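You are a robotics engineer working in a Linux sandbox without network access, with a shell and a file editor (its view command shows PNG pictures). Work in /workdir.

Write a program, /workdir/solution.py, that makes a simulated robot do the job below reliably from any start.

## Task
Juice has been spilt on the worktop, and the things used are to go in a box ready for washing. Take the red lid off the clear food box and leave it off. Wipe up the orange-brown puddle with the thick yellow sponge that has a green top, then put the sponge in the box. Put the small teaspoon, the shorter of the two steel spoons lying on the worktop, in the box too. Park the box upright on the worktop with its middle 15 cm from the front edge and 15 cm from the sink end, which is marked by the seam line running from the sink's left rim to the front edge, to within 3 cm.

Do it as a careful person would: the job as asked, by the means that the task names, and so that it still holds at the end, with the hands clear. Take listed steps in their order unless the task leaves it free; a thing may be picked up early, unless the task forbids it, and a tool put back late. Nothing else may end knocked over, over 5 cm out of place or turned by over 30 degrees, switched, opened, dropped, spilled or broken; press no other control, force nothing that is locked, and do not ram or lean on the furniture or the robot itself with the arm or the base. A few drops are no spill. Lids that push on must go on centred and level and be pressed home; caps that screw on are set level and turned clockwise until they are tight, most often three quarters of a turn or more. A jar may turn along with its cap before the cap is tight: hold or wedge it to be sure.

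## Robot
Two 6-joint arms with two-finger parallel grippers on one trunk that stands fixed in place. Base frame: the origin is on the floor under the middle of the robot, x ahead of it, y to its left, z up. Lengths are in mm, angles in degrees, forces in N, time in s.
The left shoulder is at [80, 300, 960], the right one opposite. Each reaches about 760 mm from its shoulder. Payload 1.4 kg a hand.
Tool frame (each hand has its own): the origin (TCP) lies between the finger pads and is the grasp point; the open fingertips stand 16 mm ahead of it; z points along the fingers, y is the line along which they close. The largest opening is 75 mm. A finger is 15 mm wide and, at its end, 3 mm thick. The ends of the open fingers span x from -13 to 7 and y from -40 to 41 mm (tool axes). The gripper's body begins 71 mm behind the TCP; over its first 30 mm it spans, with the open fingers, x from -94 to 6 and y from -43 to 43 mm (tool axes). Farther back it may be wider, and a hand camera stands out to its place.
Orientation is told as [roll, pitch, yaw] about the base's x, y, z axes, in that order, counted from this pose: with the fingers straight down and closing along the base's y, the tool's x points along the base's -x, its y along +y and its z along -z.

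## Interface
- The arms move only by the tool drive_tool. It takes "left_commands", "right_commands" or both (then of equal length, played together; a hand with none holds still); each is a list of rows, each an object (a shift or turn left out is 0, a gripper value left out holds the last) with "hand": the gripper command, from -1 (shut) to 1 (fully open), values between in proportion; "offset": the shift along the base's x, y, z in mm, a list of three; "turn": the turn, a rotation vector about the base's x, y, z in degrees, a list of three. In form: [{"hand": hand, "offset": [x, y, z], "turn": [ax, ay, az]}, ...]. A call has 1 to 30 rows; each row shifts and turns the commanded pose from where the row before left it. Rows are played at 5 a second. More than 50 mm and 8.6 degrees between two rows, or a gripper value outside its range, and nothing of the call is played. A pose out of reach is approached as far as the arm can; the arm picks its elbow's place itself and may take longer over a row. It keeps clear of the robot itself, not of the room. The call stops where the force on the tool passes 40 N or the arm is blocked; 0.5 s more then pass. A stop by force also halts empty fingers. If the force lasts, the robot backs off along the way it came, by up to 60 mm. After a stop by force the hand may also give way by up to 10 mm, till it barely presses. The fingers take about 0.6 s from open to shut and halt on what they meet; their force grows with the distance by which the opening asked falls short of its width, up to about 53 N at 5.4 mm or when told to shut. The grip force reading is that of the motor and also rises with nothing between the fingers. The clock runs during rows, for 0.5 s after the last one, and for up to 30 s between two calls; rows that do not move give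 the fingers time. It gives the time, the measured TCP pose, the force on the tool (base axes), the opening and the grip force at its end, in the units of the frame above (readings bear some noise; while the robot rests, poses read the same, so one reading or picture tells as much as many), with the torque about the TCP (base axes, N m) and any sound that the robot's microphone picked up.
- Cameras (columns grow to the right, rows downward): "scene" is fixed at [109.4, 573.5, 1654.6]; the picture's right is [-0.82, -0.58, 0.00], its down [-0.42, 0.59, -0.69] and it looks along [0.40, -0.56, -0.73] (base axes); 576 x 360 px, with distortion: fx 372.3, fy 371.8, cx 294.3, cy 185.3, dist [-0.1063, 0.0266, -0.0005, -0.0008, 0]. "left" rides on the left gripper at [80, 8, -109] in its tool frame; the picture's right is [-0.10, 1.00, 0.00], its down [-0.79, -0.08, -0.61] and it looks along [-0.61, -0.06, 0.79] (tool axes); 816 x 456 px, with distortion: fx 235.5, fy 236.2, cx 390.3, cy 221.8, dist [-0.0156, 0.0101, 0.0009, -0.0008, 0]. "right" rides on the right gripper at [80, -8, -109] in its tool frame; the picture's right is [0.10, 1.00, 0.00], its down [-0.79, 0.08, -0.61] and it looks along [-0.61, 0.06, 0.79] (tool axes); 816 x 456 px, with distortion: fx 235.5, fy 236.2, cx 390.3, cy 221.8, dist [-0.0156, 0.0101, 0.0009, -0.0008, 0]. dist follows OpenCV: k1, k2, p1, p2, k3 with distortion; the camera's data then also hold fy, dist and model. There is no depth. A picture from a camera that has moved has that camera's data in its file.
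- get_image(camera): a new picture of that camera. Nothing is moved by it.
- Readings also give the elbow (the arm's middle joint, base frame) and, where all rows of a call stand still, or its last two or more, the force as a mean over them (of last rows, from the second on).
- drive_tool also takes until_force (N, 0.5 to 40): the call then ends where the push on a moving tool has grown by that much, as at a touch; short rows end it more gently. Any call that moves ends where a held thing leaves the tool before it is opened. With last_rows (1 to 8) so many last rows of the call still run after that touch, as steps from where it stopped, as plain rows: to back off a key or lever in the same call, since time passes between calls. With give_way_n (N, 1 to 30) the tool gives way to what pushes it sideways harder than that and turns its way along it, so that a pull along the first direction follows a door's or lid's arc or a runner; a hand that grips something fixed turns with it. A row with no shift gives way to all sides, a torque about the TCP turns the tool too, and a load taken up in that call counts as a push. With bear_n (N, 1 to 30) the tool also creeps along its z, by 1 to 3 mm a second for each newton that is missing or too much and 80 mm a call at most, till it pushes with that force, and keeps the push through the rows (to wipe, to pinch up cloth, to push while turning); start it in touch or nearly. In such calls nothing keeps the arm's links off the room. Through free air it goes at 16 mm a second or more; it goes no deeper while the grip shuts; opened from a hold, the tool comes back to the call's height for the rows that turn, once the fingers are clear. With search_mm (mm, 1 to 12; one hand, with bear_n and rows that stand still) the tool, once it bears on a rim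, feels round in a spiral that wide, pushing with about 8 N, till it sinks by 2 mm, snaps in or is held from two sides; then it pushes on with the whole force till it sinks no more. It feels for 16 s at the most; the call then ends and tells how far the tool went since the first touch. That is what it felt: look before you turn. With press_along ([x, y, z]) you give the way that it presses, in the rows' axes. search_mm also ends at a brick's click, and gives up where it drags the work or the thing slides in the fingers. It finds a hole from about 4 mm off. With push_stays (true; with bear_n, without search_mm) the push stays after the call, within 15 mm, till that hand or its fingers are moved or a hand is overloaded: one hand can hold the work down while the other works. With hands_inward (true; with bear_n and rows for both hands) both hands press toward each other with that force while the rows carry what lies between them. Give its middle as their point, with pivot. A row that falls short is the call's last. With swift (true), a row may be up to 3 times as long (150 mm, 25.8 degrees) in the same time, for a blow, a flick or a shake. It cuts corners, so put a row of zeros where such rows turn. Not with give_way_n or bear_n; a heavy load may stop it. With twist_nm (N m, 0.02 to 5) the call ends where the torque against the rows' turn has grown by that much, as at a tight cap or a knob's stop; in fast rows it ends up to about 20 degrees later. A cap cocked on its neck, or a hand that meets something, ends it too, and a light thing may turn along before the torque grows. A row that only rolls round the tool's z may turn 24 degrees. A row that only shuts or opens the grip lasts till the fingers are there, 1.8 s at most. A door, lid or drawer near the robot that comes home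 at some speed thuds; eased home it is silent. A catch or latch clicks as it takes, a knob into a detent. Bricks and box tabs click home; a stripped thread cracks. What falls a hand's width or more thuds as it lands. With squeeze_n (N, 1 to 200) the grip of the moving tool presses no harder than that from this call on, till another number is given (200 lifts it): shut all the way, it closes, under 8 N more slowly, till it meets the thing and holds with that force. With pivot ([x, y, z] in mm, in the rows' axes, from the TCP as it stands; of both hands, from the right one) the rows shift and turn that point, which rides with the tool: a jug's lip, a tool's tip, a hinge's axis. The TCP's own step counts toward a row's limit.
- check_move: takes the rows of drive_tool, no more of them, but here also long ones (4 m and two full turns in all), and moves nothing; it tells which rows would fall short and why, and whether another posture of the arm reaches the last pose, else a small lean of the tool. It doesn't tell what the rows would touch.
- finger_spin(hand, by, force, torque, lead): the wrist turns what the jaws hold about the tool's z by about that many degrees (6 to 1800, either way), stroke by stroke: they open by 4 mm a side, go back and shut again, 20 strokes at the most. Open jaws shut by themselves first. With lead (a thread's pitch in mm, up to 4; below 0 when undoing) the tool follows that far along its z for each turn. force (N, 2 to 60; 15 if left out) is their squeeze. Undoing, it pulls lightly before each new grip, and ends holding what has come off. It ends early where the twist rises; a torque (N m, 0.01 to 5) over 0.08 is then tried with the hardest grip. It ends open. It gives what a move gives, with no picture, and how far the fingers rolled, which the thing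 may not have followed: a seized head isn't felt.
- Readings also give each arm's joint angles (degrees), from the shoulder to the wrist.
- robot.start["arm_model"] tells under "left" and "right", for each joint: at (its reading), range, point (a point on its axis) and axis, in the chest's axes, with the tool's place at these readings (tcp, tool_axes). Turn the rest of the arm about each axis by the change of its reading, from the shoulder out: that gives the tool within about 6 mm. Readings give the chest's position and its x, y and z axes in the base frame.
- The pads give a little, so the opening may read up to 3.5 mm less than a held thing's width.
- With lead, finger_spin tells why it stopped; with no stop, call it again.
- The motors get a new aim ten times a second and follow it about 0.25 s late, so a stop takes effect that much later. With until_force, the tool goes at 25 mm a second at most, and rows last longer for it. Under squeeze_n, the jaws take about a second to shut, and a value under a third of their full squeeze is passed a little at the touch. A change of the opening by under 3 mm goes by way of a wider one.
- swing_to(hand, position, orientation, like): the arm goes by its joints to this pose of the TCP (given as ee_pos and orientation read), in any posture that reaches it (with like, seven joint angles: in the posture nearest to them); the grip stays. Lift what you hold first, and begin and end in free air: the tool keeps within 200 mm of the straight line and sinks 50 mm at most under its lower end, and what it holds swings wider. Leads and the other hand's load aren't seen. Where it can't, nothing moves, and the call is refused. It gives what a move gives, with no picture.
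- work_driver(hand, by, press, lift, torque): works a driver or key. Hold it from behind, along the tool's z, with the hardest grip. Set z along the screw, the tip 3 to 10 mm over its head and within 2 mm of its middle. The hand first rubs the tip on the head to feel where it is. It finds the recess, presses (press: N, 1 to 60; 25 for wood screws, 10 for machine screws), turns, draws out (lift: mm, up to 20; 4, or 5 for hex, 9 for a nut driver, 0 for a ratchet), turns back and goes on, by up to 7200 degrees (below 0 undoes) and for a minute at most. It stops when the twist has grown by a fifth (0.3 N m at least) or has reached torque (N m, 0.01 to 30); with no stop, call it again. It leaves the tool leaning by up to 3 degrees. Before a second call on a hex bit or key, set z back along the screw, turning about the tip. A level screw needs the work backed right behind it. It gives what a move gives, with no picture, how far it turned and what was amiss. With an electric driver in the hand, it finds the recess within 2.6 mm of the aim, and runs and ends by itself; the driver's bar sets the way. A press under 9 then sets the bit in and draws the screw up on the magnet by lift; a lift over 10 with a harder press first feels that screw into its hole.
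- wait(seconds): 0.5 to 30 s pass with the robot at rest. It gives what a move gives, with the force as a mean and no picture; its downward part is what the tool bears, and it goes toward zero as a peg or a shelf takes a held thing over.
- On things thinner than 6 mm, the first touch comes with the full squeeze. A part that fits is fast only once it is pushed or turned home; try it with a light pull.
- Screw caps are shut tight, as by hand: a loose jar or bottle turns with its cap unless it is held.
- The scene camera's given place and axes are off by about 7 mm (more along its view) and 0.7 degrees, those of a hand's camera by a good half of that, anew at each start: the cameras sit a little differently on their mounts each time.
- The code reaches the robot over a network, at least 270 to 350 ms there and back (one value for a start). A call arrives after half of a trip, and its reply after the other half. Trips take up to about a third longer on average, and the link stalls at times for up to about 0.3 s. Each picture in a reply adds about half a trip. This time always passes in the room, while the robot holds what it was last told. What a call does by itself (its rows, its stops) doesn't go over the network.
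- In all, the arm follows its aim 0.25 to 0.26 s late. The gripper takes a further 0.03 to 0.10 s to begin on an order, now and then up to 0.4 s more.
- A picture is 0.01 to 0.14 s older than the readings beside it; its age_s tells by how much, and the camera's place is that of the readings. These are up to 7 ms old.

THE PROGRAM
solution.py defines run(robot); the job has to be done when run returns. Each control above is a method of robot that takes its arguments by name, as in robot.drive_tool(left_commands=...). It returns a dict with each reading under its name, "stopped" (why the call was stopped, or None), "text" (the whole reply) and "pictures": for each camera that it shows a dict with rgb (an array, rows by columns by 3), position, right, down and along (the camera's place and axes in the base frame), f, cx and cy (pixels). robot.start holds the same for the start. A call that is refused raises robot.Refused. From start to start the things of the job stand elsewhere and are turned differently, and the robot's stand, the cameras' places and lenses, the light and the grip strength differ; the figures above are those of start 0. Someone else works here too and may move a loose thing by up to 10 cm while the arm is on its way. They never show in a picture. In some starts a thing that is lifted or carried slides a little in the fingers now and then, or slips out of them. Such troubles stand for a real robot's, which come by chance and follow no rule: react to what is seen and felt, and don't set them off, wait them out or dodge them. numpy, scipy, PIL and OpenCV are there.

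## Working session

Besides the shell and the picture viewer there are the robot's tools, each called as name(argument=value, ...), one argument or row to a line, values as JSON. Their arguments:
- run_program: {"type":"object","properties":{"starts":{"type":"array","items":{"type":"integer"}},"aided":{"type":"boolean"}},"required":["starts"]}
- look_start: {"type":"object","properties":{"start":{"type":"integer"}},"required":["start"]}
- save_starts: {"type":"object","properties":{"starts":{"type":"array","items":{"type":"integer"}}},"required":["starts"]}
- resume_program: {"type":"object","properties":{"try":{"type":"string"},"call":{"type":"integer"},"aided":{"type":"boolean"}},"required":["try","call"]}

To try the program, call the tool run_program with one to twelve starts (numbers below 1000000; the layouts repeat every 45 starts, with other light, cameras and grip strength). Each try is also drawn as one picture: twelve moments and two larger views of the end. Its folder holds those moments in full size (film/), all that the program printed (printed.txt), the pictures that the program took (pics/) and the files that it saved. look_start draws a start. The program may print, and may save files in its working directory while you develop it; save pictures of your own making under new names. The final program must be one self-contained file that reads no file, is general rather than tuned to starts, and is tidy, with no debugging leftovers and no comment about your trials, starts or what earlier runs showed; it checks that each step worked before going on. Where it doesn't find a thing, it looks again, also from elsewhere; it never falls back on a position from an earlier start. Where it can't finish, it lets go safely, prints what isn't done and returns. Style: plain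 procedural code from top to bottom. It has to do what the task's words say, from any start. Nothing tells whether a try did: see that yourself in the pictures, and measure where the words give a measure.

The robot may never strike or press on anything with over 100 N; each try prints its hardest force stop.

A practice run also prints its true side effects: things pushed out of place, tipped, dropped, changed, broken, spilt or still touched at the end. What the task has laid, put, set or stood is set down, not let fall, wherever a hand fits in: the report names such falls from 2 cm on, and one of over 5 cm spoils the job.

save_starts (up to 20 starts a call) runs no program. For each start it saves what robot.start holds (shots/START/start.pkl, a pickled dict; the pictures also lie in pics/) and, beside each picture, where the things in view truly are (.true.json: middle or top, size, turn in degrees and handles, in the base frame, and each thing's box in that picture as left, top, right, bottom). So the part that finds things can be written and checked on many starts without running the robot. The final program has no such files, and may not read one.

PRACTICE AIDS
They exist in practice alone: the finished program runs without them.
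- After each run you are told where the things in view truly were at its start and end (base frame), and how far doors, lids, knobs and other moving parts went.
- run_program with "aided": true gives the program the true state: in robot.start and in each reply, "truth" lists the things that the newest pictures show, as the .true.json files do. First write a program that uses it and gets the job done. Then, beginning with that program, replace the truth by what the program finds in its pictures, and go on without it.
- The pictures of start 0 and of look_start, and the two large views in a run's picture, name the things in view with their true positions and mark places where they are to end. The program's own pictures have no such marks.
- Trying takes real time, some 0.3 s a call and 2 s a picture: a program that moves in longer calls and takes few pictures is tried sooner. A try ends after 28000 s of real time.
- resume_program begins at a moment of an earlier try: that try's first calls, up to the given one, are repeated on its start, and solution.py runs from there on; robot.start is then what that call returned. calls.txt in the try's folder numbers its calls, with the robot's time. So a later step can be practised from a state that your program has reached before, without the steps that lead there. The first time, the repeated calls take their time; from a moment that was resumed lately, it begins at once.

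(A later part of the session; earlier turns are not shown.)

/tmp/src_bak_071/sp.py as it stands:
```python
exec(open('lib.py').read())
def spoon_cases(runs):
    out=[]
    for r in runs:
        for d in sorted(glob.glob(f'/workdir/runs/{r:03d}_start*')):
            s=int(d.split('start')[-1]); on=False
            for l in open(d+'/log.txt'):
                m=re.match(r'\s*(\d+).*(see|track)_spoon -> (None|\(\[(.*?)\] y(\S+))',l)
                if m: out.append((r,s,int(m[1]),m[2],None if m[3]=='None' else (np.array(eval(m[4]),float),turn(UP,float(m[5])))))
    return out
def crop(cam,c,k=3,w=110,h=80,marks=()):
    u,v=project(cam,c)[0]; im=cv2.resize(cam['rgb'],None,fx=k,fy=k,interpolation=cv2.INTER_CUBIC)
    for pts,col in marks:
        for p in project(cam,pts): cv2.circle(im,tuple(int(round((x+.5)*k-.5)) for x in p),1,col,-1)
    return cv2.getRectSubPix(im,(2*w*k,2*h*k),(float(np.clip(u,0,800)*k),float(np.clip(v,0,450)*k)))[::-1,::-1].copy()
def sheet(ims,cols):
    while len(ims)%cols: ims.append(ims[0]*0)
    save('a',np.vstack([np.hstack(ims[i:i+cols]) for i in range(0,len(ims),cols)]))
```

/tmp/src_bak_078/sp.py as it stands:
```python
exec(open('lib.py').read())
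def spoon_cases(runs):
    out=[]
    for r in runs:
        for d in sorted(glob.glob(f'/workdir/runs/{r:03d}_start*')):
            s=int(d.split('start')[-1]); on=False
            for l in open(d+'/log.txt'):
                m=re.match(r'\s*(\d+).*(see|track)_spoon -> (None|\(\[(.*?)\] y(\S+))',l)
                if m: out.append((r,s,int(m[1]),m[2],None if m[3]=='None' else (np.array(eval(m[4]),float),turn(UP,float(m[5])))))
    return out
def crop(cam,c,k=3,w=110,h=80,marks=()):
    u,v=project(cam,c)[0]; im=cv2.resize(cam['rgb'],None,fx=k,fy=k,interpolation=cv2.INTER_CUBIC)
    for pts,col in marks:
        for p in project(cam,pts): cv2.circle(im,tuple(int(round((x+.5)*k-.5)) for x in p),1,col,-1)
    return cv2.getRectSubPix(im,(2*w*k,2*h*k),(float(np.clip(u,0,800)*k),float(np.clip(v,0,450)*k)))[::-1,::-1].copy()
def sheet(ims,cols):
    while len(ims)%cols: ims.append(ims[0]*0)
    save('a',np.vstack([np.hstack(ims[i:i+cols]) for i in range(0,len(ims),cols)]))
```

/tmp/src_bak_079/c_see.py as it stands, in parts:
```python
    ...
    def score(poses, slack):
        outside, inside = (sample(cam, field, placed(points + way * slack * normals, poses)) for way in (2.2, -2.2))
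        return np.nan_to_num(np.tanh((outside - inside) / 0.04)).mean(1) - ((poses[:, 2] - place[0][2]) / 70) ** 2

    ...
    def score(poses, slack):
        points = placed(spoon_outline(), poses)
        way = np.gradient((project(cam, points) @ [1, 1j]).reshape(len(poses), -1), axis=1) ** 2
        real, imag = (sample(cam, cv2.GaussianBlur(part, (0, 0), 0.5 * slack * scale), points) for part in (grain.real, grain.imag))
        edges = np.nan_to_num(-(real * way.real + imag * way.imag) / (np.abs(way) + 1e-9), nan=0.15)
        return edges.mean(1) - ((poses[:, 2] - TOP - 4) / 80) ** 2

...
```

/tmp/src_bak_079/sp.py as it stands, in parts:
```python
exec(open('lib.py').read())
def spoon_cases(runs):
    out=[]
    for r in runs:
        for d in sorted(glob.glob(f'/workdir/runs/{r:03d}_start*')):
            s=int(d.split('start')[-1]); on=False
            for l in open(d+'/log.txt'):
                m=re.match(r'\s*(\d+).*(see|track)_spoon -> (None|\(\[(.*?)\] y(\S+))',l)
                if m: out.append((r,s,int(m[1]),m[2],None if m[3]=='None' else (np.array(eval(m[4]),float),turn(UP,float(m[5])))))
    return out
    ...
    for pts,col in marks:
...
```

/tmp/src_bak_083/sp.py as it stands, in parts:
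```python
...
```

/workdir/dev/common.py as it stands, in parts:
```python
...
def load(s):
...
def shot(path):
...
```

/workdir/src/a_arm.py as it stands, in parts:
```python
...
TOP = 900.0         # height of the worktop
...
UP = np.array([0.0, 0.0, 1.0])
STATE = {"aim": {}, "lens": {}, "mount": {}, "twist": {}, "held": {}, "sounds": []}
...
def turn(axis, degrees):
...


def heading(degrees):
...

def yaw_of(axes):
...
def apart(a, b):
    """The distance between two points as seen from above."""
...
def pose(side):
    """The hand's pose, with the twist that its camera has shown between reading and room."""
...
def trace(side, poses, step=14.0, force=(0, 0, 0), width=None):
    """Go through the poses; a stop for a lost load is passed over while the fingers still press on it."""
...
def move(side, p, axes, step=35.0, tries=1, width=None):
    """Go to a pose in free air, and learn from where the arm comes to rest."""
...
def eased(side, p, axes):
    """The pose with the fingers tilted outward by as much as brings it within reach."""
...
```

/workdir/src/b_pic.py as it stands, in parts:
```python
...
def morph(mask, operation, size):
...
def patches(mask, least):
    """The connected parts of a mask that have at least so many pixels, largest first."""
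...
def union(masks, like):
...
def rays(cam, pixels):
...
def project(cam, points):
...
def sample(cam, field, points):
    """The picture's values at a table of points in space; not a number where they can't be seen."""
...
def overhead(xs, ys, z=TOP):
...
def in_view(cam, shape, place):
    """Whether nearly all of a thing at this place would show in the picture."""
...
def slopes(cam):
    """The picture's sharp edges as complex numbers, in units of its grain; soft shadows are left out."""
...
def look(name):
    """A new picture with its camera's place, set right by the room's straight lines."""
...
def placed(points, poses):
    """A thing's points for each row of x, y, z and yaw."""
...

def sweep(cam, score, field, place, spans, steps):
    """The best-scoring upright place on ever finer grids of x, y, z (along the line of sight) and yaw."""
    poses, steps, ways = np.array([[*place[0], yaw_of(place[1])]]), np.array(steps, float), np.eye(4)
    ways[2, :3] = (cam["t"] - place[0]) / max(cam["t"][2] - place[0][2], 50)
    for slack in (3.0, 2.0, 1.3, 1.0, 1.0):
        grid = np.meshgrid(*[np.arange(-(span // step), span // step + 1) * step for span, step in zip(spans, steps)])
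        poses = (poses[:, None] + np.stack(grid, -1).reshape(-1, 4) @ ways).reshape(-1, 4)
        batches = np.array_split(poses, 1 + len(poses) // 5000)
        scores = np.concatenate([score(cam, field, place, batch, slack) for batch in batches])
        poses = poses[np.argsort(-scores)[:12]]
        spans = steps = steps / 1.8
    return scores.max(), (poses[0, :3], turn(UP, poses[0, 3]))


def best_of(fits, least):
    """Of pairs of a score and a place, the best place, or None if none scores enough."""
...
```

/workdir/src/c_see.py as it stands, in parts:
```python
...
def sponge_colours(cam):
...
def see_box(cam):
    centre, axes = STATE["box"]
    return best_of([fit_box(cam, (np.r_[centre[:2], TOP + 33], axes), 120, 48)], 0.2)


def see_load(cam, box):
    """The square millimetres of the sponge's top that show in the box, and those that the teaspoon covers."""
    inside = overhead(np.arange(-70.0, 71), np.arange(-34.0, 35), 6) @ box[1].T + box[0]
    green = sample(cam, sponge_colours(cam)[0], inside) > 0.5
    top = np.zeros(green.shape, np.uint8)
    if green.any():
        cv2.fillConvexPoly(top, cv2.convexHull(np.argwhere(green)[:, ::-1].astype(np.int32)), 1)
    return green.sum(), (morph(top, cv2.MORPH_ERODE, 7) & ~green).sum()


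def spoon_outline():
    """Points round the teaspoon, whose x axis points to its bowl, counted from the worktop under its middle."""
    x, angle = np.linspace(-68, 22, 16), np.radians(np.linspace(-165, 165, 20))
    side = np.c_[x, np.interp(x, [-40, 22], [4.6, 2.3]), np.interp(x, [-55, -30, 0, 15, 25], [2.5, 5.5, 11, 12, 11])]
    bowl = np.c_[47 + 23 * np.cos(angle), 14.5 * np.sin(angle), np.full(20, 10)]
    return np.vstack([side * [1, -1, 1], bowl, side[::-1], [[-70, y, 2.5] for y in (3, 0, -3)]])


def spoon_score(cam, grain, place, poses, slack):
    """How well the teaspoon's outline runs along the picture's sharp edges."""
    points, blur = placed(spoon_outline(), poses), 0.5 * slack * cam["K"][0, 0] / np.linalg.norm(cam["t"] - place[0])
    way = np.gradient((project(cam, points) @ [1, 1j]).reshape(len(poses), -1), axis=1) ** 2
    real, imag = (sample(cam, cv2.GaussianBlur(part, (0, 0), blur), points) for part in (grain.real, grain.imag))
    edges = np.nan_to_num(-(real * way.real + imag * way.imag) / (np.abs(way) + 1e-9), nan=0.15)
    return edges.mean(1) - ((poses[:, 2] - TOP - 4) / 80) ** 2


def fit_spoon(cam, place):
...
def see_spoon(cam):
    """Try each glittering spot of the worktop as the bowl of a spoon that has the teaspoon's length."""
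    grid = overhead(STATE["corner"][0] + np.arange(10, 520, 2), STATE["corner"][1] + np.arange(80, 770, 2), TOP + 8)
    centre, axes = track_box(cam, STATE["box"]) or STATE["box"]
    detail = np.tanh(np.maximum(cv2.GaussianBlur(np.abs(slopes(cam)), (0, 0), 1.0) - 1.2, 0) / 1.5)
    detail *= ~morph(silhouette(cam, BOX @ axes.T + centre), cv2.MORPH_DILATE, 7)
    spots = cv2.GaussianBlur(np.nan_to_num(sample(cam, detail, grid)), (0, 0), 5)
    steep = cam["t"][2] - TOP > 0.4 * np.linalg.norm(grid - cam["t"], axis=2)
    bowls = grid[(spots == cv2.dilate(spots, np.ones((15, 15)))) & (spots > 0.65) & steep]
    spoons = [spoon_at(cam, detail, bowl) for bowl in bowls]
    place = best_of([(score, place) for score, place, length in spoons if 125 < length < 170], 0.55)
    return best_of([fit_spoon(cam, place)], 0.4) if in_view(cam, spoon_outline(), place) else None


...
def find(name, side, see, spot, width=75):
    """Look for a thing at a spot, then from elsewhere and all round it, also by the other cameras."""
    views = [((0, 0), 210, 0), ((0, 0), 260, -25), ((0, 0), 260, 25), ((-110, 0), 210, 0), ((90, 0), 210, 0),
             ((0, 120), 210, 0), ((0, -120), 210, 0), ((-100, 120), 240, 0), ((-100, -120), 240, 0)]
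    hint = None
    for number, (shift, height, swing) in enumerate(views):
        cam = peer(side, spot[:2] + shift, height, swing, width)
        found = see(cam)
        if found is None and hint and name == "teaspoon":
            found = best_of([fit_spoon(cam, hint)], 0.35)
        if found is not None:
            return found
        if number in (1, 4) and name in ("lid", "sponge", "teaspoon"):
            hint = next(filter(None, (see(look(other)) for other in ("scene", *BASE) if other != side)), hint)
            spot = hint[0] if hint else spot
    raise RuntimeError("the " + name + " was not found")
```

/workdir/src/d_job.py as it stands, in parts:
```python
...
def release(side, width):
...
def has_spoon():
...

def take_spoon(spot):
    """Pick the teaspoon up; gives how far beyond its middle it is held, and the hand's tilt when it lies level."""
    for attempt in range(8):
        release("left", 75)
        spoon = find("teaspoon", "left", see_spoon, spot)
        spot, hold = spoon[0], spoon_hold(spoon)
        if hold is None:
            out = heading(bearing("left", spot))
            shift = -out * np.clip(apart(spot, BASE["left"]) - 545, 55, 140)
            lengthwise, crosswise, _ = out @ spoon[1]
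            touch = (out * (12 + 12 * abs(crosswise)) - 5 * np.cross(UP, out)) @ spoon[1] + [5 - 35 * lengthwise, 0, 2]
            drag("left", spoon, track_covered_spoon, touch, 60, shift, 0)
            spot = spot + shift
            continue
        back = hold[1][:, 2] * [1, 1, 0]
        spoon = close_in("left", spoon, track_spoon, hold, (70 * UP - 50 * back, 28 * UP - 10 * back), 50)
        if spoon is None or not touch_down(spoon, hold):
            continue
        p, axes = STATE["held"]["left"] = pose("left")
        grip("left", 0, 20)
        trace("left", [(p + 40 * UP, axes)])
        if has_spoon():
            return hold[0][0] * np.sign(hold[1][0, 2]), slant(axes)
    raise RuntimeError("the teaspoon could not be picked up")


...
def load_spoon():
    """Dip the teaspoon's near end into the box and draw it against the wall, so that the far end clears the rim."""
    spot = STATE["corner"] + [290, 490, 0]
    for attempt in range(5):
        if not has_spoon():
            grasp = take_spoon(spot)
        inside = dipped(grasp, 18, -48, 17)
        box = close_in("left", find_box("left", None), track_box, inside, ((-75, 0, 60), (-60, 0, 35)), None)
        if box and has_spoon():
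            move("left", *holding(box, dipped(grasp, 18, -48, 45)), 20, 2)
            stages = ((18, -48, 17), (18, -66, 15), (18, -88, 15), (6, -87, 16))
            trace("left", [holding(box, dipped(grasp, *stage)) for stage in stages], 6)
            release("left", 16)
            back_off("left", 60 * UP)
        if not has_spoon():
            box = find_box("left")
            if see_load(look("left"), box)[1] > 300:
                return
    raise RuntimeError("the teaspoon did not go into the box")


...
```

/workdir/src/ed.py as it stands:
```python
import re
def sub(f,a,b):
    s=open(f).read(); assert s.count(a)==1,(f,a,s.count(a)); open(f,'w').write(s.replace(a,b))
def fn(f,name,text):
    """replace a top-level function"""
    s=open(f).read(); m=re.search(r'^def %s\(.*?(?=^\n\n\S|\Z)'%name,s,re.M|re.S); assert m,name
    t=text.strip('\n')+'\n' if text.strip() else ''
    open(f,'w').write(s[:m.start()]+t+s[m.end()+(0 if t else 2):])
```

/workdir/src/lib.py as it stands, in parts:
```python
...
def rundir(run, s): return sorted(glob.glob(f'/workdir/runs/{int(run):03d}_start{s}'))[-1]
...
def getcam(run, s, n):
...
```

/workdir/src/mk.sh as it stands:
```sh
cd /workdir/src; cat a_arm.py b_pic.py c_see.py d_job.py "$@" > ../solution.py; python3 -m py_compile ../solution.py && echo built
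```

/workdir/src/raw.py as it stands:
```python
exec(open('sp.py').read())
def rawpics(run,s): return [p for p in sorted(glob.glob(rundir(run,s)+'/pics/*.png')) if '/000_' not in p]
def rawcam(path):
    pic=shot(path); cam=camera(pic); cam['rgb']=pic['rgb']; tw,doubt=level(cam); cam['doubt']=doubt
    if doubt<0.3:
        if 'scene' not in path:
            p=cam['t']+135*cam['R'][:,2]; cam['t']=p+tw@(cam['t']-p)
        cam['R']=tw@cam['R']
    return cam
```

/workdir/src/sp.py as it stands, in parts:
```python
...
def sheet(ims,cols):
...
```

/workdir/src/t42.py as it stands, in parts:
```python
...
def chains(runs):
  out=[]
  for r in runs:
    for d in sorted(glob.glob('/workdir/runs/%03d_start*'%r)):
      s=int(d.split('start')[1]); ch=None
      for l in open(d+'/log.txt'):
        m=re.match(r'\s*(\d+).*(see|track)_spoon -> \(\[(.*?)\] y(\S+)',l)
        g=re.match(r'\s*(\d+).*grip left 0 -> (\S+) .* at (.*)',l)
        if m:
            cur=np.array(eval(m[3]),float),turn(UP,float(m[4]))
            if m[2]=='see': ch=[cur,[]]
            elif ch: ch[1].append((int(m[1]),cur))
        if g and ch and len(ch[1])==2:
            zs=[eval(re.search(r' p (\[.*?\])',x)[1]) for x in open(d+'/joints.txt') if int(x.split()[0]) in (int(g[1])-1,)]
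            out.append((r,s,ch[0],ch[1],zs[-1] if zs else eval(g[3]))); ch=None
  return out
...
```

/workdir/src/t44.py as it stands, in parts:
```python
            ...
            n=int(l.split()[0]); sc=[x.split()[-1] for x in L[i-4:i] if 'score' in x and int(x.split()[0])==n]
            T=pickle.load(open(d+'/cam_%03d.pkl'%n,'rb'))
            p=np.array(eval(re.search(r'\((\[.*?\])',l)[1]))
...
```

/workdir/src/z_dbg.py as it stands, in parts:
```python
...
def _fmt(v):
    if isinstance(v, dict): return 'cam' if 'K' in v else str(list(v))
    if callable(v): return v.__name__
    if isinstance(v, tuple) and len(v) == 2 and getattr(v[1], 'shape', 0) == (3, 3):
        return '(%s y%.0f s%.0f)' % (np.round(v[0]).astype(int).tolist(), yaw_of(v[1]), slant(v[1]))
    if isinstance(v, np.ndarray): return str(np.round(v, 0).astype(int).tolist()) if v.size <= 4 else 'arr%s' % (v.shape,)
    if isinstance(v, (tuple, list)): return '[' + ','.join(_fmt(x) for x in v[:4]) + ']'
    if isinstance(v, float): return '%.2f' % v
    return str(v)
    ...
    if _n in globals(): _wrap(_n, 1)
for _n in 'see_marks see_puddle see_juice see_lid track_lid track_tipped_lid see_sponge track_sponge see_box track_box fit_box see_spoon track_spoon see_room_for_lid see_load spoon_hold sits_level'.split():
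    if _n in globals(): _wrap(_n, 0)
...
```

View /workdir/v/a.png

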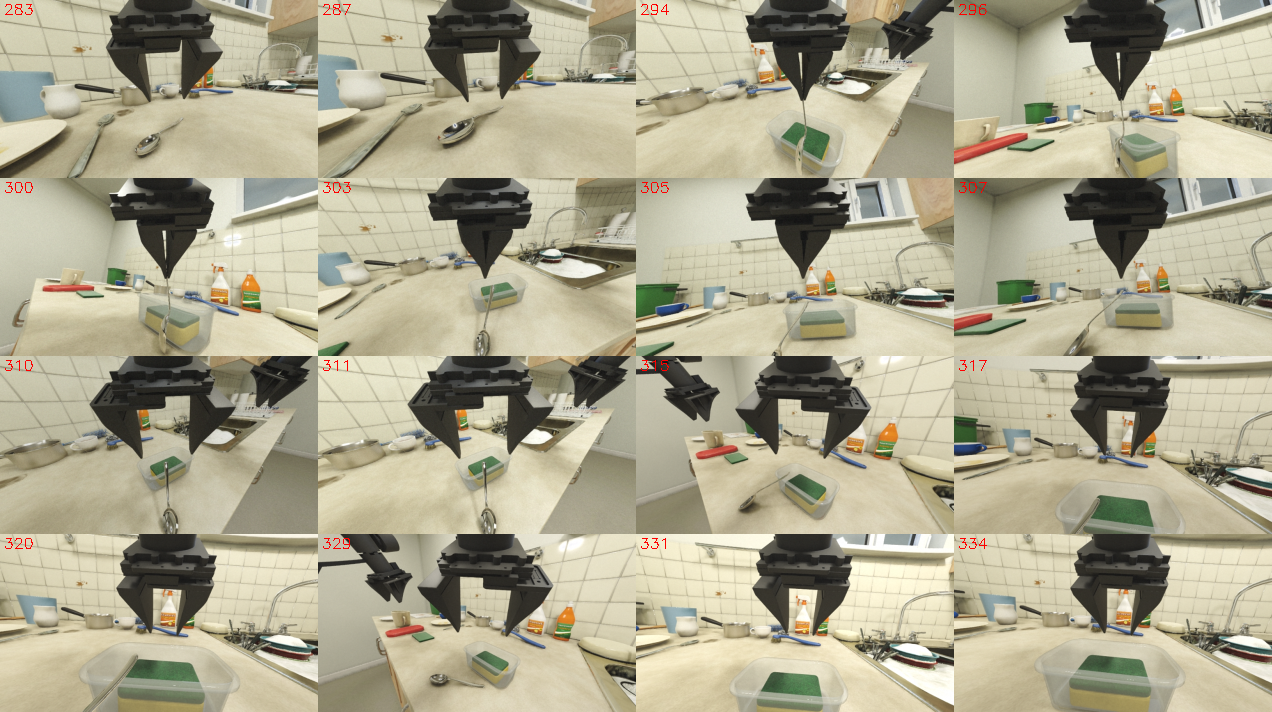

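```bash
cd /workdir/src; cat > t50.py <<'E'
exec(open('raw.py').read())
from multiprocessing import Pool
cases=[]
for r in (78,79,82):
  for d in sorted(glob.glob(f'/workdir/runs/{r:03d}_start*')):
    s=int(d.split('start')[-1])
    for l in open(d+'/log.txt'):
        if 'see_spoon ->' in l: cases.append((r,s,int(l.split()[0])))
cases+= [(83,1001,n) for n in (238,240,244,246,248,252,254,256,258)]+[(83,1097,n) for n in (242,244,258,260,264,266,268,272,274,276,278)]
_out=spoon_outline
def work(c):
    global spoon_at, spoon_outline
    r,s,n=c
    if r==83:
        corner,box,tr={1001:((335,-320),(447,-7,17),(678,170)),1097:((385,-320),(494,9,16),(607,181) if n>250 else (652,223))}[s]
        STATE['corner']=np.array([*corner,TOP]); STATE['box']=np.array([box[0],box[1],930.]),turn(UP,box[2])
        cam=rawcam(glob.glob(rundir(r,s)+'/pics/%03d_*.png'%n)[0])
    else:
        cam=getcam(r,s,n)
        if cam['name']!='left': return []
        tr=cam['truth'].get('teaspoon',{}).get('centre',(0,0))
    got=[]; _s=spoon_at
    def f(c,d,b): x=_s(c,d,b); got.append(x); return (-9,)+x[1:]
    spoon_at=f; see_spoon(cam); spoon_at=_s
    out=[]
    for sc,pl,L in got:
        if sc<0.45 or not 105<L<200 or not in_view(cam,_out(),pl): continue
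        a,pa=fit_spoon(cam,pl)
        spoon_outline=lambda: _out()*[1.3,1.24,1]
        b=[fit_spoon(cam,(pa[0]+pa[1]@[x,0,0],pa[1]))[0] for x in (-21,21)]
        spoon_outline=_out
        k='tea' if apart(pl[0],tr)<50 else 'long' if apart(pl[0],STATE['corner']+[371,712,0])<70 else 'other'
        out.append((k,c,float(sc),float(L),float(a),float(max(b)),apart(pa[0],tr),pa))
    return out
R=sum(Pool(2).map(work,cases),[]); pickle.dump(R,open('/tmp/t50.pkl','wb'))
for k in ('tea','long','other'):
    X=[x for x in R if x[0]==k]; print(k,len(X))
    if k=='tea': X=sorted(X,key=lambda x:x[4]-x[5])[:14]
    print('  '+'; '.join('%d/%d s%.2f L%d %.2f/%.2f'%(x[1][1],x[1][2],*x[2:6]) for x in X))
E
time python3 t50.py
```

```text
tea 84
  137/206 s0.60 L166 0.37/0.38; 263/203 s0.55 L154 0.32/0.31; 147/189 s0.59 L174 0.26/0.25; 1097/264 s0.59 L137 0.30/0.28; 137/193 s0.78 L157 0.44/0.39; 144/207 s0.81 L149 0.44/0.38; 144/217 s0.78 L147 0.45/0.39; 144/232 s0.65 L155 0.52/0.46; 105/221 s0.68 L165 0.45/0.37; 105/209 s0.82 L167 0.50/0.42; 121/214 s0.56 L147 0.54/0.46; 262/203 s0.80 L145 0.47/0.39; 1001/240 s0.57 L116 0.35/0.26; 1001/252 s0.67 L131 0.35/0.26
long 27
  131/207 s0.74 L196 0.43/0.49; 143/209 s0.72 L199 0.43/0.52; 144/177 s0.55 L199 0.47/0.51; 144/217 s0.80 L169 0.35/0.34; 152/200 s0.80 L189 0.50/0.41; 144/173 s0.55 L197 0.50/0.53; 181/196 s0.70 L194 0.50/0.51; 203/195 s0.81 L196 0.44/0.47; 203/208 s0.78 L198 0.44/0.43; 205/219 s0.70 L196 0.38/0.46; 207/195 s0.83 L197 0.43/0.45; 235/183 s0.56 L186 0.49/0.52; 235/201 s0.62 L183 0.51/0.54; 235/227 s0.59 L185 0.52/0.54; 259/211 s0.77 L196 0.39/0.44; 264/182 s0.74 L195 0.41/0.46; 264/184 s0.48 L195 0.25/0.32; 267/182 s0.53 L184 0.42/0.48; 1001/238 s0.76 L147 0.34/0.36; 1001/246 s0.70 L190 0.33/0.39; 1001/248 s0.74 L185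 0.30/0.32; 1001/258 s0.60 L184 0.37/0.36; 1097/242 s0.58 L183 0.31/0.29; 1097/244 s0.47 L135 0.32/0.33; 1097/264 s0.50 L177 0.40/0.36; 1097/272 s0.60 L196 0.23/0.28; 1097/274 s0.56 L182 0.35/0.36
other 1
  135/208 s0.61 L139 0.47/0.35
real	4m48.463s
user	8m49.353s
sys	0m37.745s
```

```bash
cd /workdir/src; cat > t51.py <<'E'
exec(open('raw.py').read())
rows=[]; ims=[]
for r in (67,76,78,79,82):
  for d in sorted(glob.glob(f'/workdir/runs/{r:03d}_start*')):
    s=int(d.split('start')[-1]); L=open(d+'/log.txt').read().split('\n')
    for i,l in enumerate(L):
        if 'take_spoon -> [' in l:
            g=next(x for x in L[i::-1] if 'grip left 0' in x); op=float(re.search(r'-> (\S+)',g)[1])
            nx=next(x for x in L[i:] if ' look left' in x); n=int(nx.split()[0]); T=pickle.load(open(d+'/cam_%03d.pkl'%n,'rb'))['truth']
            p=np.array(eval(re.search(r'look left (\[.*?\])',nx)[1]),float)
            off=None
            if 'teaspoon' in T:
                t=T['teaspoon']; off=int((p-t['centre'])@heading(t['yaw']))
            rows.append((op,r,s,n,off))
rows.sort(); print('; '.join('%.1f %d %s'%(x[0],x[2],x[4]) for x in rows))
pick=rows[:3]+rows[10:-4:9]+rows[-4:]
for op,r,s,n,off in pick[:13]:
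    im=getcam(r,s,n)['rgb'][::-1,::-1][170:,330:510].copy(); cv2.putText(im,'%d %.1f'%(s,op),(3,14),0,.5,(255,0,0),1); ims.append(im)
ims.append(shot(glob.glob(rundir(83,1081)+'/pics/294*png')[0])['rgb'][::-1,::-1][170:,330:510].copy())
sheet(ims,7)
E
python3 t51.py; grep -h 'see_load' ../runs/0{76,78,79,82}*/log.txt | awk '{print $NF}' | tr -d '[]' | awk -F, '{print $2}' | sort -n | tr '\n' ' '
```

```text
1.9 90 5; 1.9 206 -5; 2.1 91 -7; 2.1 96 -8; 2.1 121 -6; 2.1 156 -5; 2.2 99 0; 2.2 114 -11; 2.2 118 -6; 2.2 135 7; 2.2 261 -7; 2.3 143 -12; 2.3 144 -3; 2.3 265 -6; 2.4 267 -2; 4.5 95 0; 4.6 258 13; 4.7 259 13; 4.8 99 5; 4.8 105 15; 4.8 142 4; 4.8 198 -1; 4.8 202 2; 4.8 210 11; 5.0 97 0; 5.0 147 -1; 5.1 203 0; 5.2 100 -4; 5.2 102 0; 5.2 110 -4; 5.2 235 -5; 5.2 254 0; 5.2 257 -4; 5.3 205 -1; 5.4 92 -2; 5.4 137 -2; 5.4 263 -4; 5.5 207 -3; 5.5 262 -7; 5.7 94 -6; 5.7 103 -2; 5.7 181 -5; 5.8 104 0; 5.8 125 -10; 5.8 199 -7; 5.9 101 -14; 5.9 131 -14; 5.9 264 -18; 6.0 236 -6; 6.1 98 -15; 6.1 152 -10; 6.1 114 -16; 6.2 101 49; 6.2 106 -16; 8.0 105 37
0 0 0 0 0 0 0 0 0 0 0 0 0 0 0 0 0 0 0 0 0 0 0 0 0 0 0 0 0 0 0 0 0 0 0 0 0 0 0 5 5 10 16 29 38 345 413 423 439 467 489 605 640 659 672 683 697 699 707 738 748 749 753 765 771 776 788 797 825 833 862 867 876 879 904 915 926 948 970 973 1008 1009 1015 1028 1030 1037 1051 1099 1185 
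```

View /workdir/v/a.png

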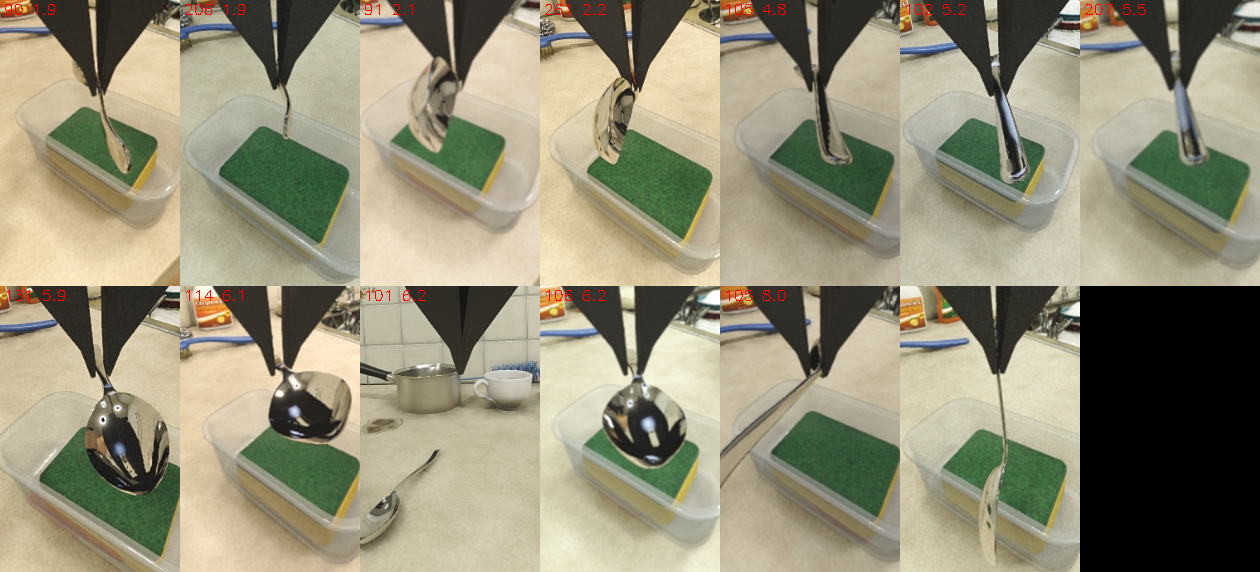

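```bash
cd /workdir/src; python3 - <<'E'
from ed import *
C,D='c_see.py','d_job.py'
fn(C,'see_load','''def see_load(cam, box):
    """The square mm of the sponge's top that show in the box, and the length in mm over which steel covers it."""
    inside = overhead(np.arange(-70.0, 71), np.arange(-34.0, 35), 6) @ box[1].T + box[0]
    green = sample(cam, sponge_colours(cam)[0], inside) > 0.5
    top = np.zeros(green.shape, np.uint8)
    if green.any():
        cv2.fillConvexPoly(top, cv2.convexHull(np.argwhere(green)[:, ::-1].astype(np.int32)), 1)
    covered = union(patches(morph(top, cv2.MORPH_ERODE, 5) & ~green, 12), green)
    return green.sum(), covered.any(1).sum()
''')
sub(C,'''def spoon_outline():
    """Points round the teaspoon, whose x axis points to its bowl, counted from the worktop under its middle."""
    x, angle''','''def spoon_outline():
    """Points round the teaspoon, whose x axis points to its bowl, counted from the worktop under its middle."""
    x, angle''')
fn(C,'spoon_score','''def spoon_score(cam, model, place, poses, slack):
    """How well a spoon's outline runs along the picture's sharp edges."""
    outline, grain = model
    points, blur = placed(outline, poses), 0.5 * slack * cam["K"][0, 0] / np.linalg.norm(cam["t"] - place[0])
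    way = np.gradient((project(cam, points) @ [1, 1j]).reshape(len(poses), -1), axis=1) ** 2
    real, imag = (sample(cam, cv2.GaussianBlur(part, (0, 0), blur), points) for part in (grain.real, grain.imag))
    edges = np.nan_to_num(-(real * way.real + imag * way.imag) / (np.abs(way) + 1e-9), nan=0.15)
    return edges.mean(1) - ((poses[:, 2] - TOP - 4) / 80) ** 2
''')
fn(C,'fit_spoon','''def fit_spoon(cam, place, size=(1, 1, 1)):
    slope = slopes(cam)
    grain = slope ** 2 / (np.abs(slope) ** 2 + 10) * ~morph(cam["hidden"], cv2.MORPH_DILATE, 5)
    return sweep(cam, spoon_score, (spoon_outline() * size, grain), place, (27, 27, 24, 12), (3, 3, 6, 3))


def confirm_teaspoon(cam, place):
    """The teaspoon's place, if its outline fits here clearly better than that of the longer spoon."""
    if not in_view(cam, spoon_outline(), place):
        return None
    score, (centre, axes) = fit_spoon(cam, place)
    longer = max(fit_spoon(cam, (centre + x * axes[:, 0], axes), (1.3, 1.24, 1))[0] for x in (-21, 21))
    return (centre, axes) if score > max(0.27, longer + 0.045) else None
''')
sub(C,'''    place = best_of([(score, place) for score, place, length in spoons if 125 < length < 170], 0.55)
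    return best_of([fit_spoon(cam, place)], 0.4) if in_view(cam, spoon_outline(), place) else None
''','''    likely = [place for score, place, length in spoons if score > 0.55 and 112 < length < 170]
    return next(filter(None, (confirm_teaspoon(cam, place) for place in likely[:3])), None)


def held_extent(cams):
    """How many degrees from the fingertips a held thing reaches; its edges stay put while the hand moves."""
    first, second = (slopes(cam) for cam in cams)
    steady = (np.minimum(np.abs(first), np.abs(second)) > 3.5) & (np.abs(np.sin(np.angle(first / (second + 1e-9)))) < 0.4)
    steady &= ~morph(cams[0]["hidden"] | cams[1]["hidden"], cv2.MORPH_DILATE, 7)
    p, axes = pose("left")
    tip = project(cams[1], p + 15 * axes[:, 2])[0]
    steady[int(tip[1]):] = False
    extent = 0.0
    for patch in patches(morph(union(patches(steady, 12), steady), cv2.MORPH_DILATE, 21), 1):
        angles = np.degrees(np.arccos(rays(cams[1], np.argwhere(patch & steady)[:, ::-1]) @ rays(cams[1], tip)[0]))
        extent = max(extent, angles.max() * (angles.min() < 8))
    return extent
''')
sub(C,'''    spoons = [spoon_at(cam, detail, bowl) for bowl in bowls]
''','''    spoons = sorted((spoon_at(cam, detail, bowl) for bowl in bowls), key=lambda spoon: -spoon[0])
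''')
sub(C,'''            found = best_of([fit_spoon(cam, hint)], 0.35)''','''            found = confirm_teaspoon(cam, hint)''')
sub(C,'''axes), 120, 48)], 0.2)''','''axes), 120, 90)], 0.2)''')
sub('b_pic.py','def sweep(cam, score, field, place,','def sweep(cam, score, model, place,')
sub('b_pic.py','score(cam, field, place, batch, slack)','score(cam, model, place, batch, slack)')
E
cat > t52.py <<'E'
exec(open('raw.py').read())
M=np.array([[-0.10,1,0],[-.79,-.08,-.61],[-.61,-.06,.79]]).T
def setpose(cam):
    axes=cam['R']@np.linalg.inv(M); p=cam['t']-axes@[80,8,-109]
    globals()['pose']=lambda side:(p,axes)
a=[];b=[]
for r in (76,78,79,82):
  for d in sorted(glob.glob(f'/workdir/runs/{r:03d}_start*')):
    s=int(d.split('start')[-1]); L=open(d+'/log.txt').read().split('\n')
    for i,l in enumerate(L):
        if 'take_spoon -> [' in l:
            ns=[int(x.split()[0]) for x in L[i:] if ' look left' in x][:2]
            cams=[getcam(r,s,n) for n in ns]; setpose(cams[1]); a.append((int(held_extent(cams)),s))
        if 'see_load ->' in l:
            bx=next(x for x in L[i::-1] if 'see_box -> (' in x); m=re.search(r'\((\[.*?\]) y(\S+)',bx)
            cam=getcam(r,s,int(l.split()[0])); b.append((int(see_load(cam,(np.array(eval(m[1]),float),turn(UP,float(m[2]))))[1]),cam['name'][0],s))
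print(sorted(a)); print([x[0] for x in sorted(b) if x[1]=='r']); print([(x[0],x[2]) for x in sorted(b) if x[1]=='l'])
P={int(p.split('/')[-1][:3]):p for p in rawpics(83,1081)}
cams=[rawcam(P[n]) for n in (294,296)]; setpose(cams[1]); print('1081',held_extent(cams))
STATE['corner']=np.array([335,-270,TOP]); STATE['box']=np.array([445,60,930.]),turn(UP,20)
for n in (294,303,311,315,329):
    cam=rawcam(P[n]); t=time.time(); bx=see_box(cam); print(n,bx and (bx[0],yaw_of(bx[1])),bx and see_load(cam,bx),time.time()-t)
E
time python3 t52.py
```

```text
[(0, 105), (0, 106), (0, 110), (0, 131), (0, 137), (0, 142), (0, 143), (0, 147), (0, 152), (0, 181), (0, 198), (0, 199), (0, 203), (0, 205), (0, 207), (0, 210), (0, 235), (0, 254), (0, 258), (0, 259), (0, 263), (7, 94), (11, 103), (13, 95), (13, 125), (13, 206), (13, 264), (14, 262), (14, 267), (15, 96), (17, 114), (17, 114), (17, 135), (17, 144), (18, 156), (21, 261), (22, 118), (22, 202), (22, 236), (22, 265), (23, 257), (24, 121), (25, 104), (36, 105)]
[0, 0, 0, 0, 0, 0, 0, 0, 0, 0, 0, 0, 0, 0, 0, 0, 0, 0, 0, 0, 0, 0, 0, 0, 0, 0, 0, 0, 0, 0, 0, 0, 0, 0, 0, 0, 0, 0, 0, 0, 0, 0, 0, 13, 35]
[(58, 105), (83, 114), (83, 156), (84, 96), (85, 114), (85, 121), (85, 206), (86, 95), (86, 135), (86, 267), (87, 103), (87, 118), (87, 125), (87, 142), (87, 144), (87, 207), (87, 258), (87, 259), (87, 261), (87, 263), (87, 264), (88, 110), (88, 131), (88, 137), (88, 147), (88, 181), (88, 198), (88, 202), (88, 262), (88, 265), (89, 94), (89, 104), (89, 105), (89, 106), (89, 143), (89, 152), (89, 199), (89, 210), (89, 235), (89, 254), (89, 257), (90, 203), (90, 205), (91, 236)]
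1081 35.48364421396712
294 (array([446.5,  62.9, 933.6]), np.float64(21.637860082304524)) (np.int64(4821), np.int64(28)) 3.346524953842163
303 (array([510.5,   3.2, 932.8]), np.float64(86.0)) (np.int64(3474), np.int64(84)) 3.436971426010132
311 (array([510. ,   5.3, 933.6]), np.float64(86.81481481481482)) (np.int64(3868), np.int64(70)) 3.4958419799804688
315 (array([517.3,  11.1, 942.1]), np.float64(91.64243255601279)) (np.int64(4671), np.int64(0)) 3.464951515197754
329 (array([523.2,   8.5, 941.3]), np.float64(89.12391403749429)) (np.int64(4319), np.int64(82)) 3.247821092605591
real	0m33.513s
user	0m46.953s
sys	0m3.097s
```

```bash
cd /workdir/src; python3 - <<'E'
from ed import *
C,D='c_see.py','d_job.py'
fn(C,'held_extent','''def held_extent(cams, tip):
    """How many degrees from the fingertips a held thing reaches; its edges stay put in two pictures."""
    first, second = (slopes(cam) for cam in cams)
    steady = (np.minimum(np.abs(first), np.abs(second)) > 3.5) & (np.abs(np.sin(np.angle(first * second.conj()))) < 0.4)
    steady &= ~morph(cams[0]["hidden"] | cams[1]["hidden"], cv2.MORPH_DILATE, 7)
    pixel, extent = project(cams[1], tip)[0], 0.0
    steady[int(pixel[1]):] = False
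    for patch in patches(morph(union(patches(steady, 12), steady), cv2.MORPH_DILATE, 21), 1):
        angles = np.degrees(np.arccos(rays(cams[1], np.argwhere(patch & steady)[:, ::-1]) @ rays(cams[1], pixel)[0]))
        extent = max(extent, angles.max() * (angles.min() < 15))
    return extent
''')
sub(D,'''def take_spoon(spot):''','''def lift_spoon(p, axes):
    """Lift the teaspoon, and lay it down again if it hangs by an end; gives whether it is well held."""
    back, cams = -axes[:, 2] * [1, 1, 0] / np.hypot(*axes[:2, 2]), []
    trace("left", [(p + 40 * UP, axes)])
    for shift in (110 * UP, 135 * UP + 45 * back + 25 * np.cross(UP, back)):
        if not has_spoon():
            return False
        move("left", *eased("left", p + shift, axes), 25)
        cams.append(look("left"))
    if has_spoon() and held_extent(cams, pose("left")[0] + 15 * pose("left")[1][:, 2]) > 30:
        trace("left", [(p + 15 * UP, axes), (p + 2 * UP, axes)], 12)
        release("left", 30)
    return has_spoon()


def take_spoon(spot):''')
sub(D,'''        trace("left", [(p + 40 * UP, axes)])
        if has_spoon():
            return hold''','''        if lift_spoon(p, axes):
            return hold''')
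sub(D,'''[1] > 300:''','''[1] > 45:''')
s=open('z_dbg.py').read().replace('spoon_hold sits_level','spoon_hold sits_level held_extent confirm_teaspoon').replace("isinstance(v, (tuple, list)): return","isinstance(v, (tuple, list)): return"); open('z_dbg.py','w').write(s)
E
sed -i 's/held_extent(cams)/held_extent(cams,pose(0)[0]+15*pose(0)[1][:,2])/g' t52.py; sed -i 's/^for n in (294,303,311,315,329)/for n in ()/' t52.py; python3 t52.py | sed -n '1p;4p'; python3 - <<'E'
exec(open('raw.py').read())
for s,corner,box,tr,ns in ((1001,(335,-320),(447,-7,17),(678,170),(238,240,244,248,252,254,256,258)),(1097,(385,-320),(494,9,16),(607,181),(258,260,264,272))):
    STATE['corner']=np.array([*corner,TOP]); STATE['box']=np.array([box[0],box[1],930.]),turn(UP,box[2])
    for n in ns:
        r=see_spoon(rawcam(glob.glob(rundir(83,s)+'/pics/%03d_*.png'%n)[0])); print(s,n,r and (r[0],int(yaw_of(r[1]))))
E
awk 'length>120' a_arm.py b_pic.py c_see.py d_job.py; sh mk.sh z_dbg.py
```

```text
[(0, 152), (0, 199), (0, 207), (0, 210), (0, 235), (0, 263), (13, 95), (13, 110), (13, 125), (13, 206), (14, 205), (14, 267), (15, 96), (15, 142), (15, 258), (17, 114), (17, 131), (17, 135), (17, 144), (18, 106), (18, 254), (18, 259), (19, 94), (20, 143), (20, 198), (21, 103), (21, 137), (21, 261), (22, 105), (22, 118), (22, 156), (22, 202), (22, 203), (22, 236), (22, 265), (23, 114), (23, 181), (24, 121), (25, 104), (29, 264), (34, 147), (35, 257), (35, 262), (36, 105)]
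1081 35.48364421396712
1001 238 None
1001 240 (array([685.4, 167.7, 895.4]), -163)
1001 244 (array([683.6, 181.2, 901.9]), -163)
1001 248 (array([678.9, 174.3, 899.4]), -165)
1001 252 (array([681.8, 169.5, 902.3]), -167)
1001 254 (array([677.5, 177. , 902.4]), -164)
1001 256 (array([687.9, 168.3, 899.4]), -164)
1001 258 (array([683.3, 180.1, 899.7]), -163)
1097 258 (array([610.4, 181.8, 898.5]), 152)
1097 260 (array([609. , 182.7, 899. ]), 151)
1097 264 None
1097 272 (array([611.9, 177.9, 894.8]), 149)
built
```

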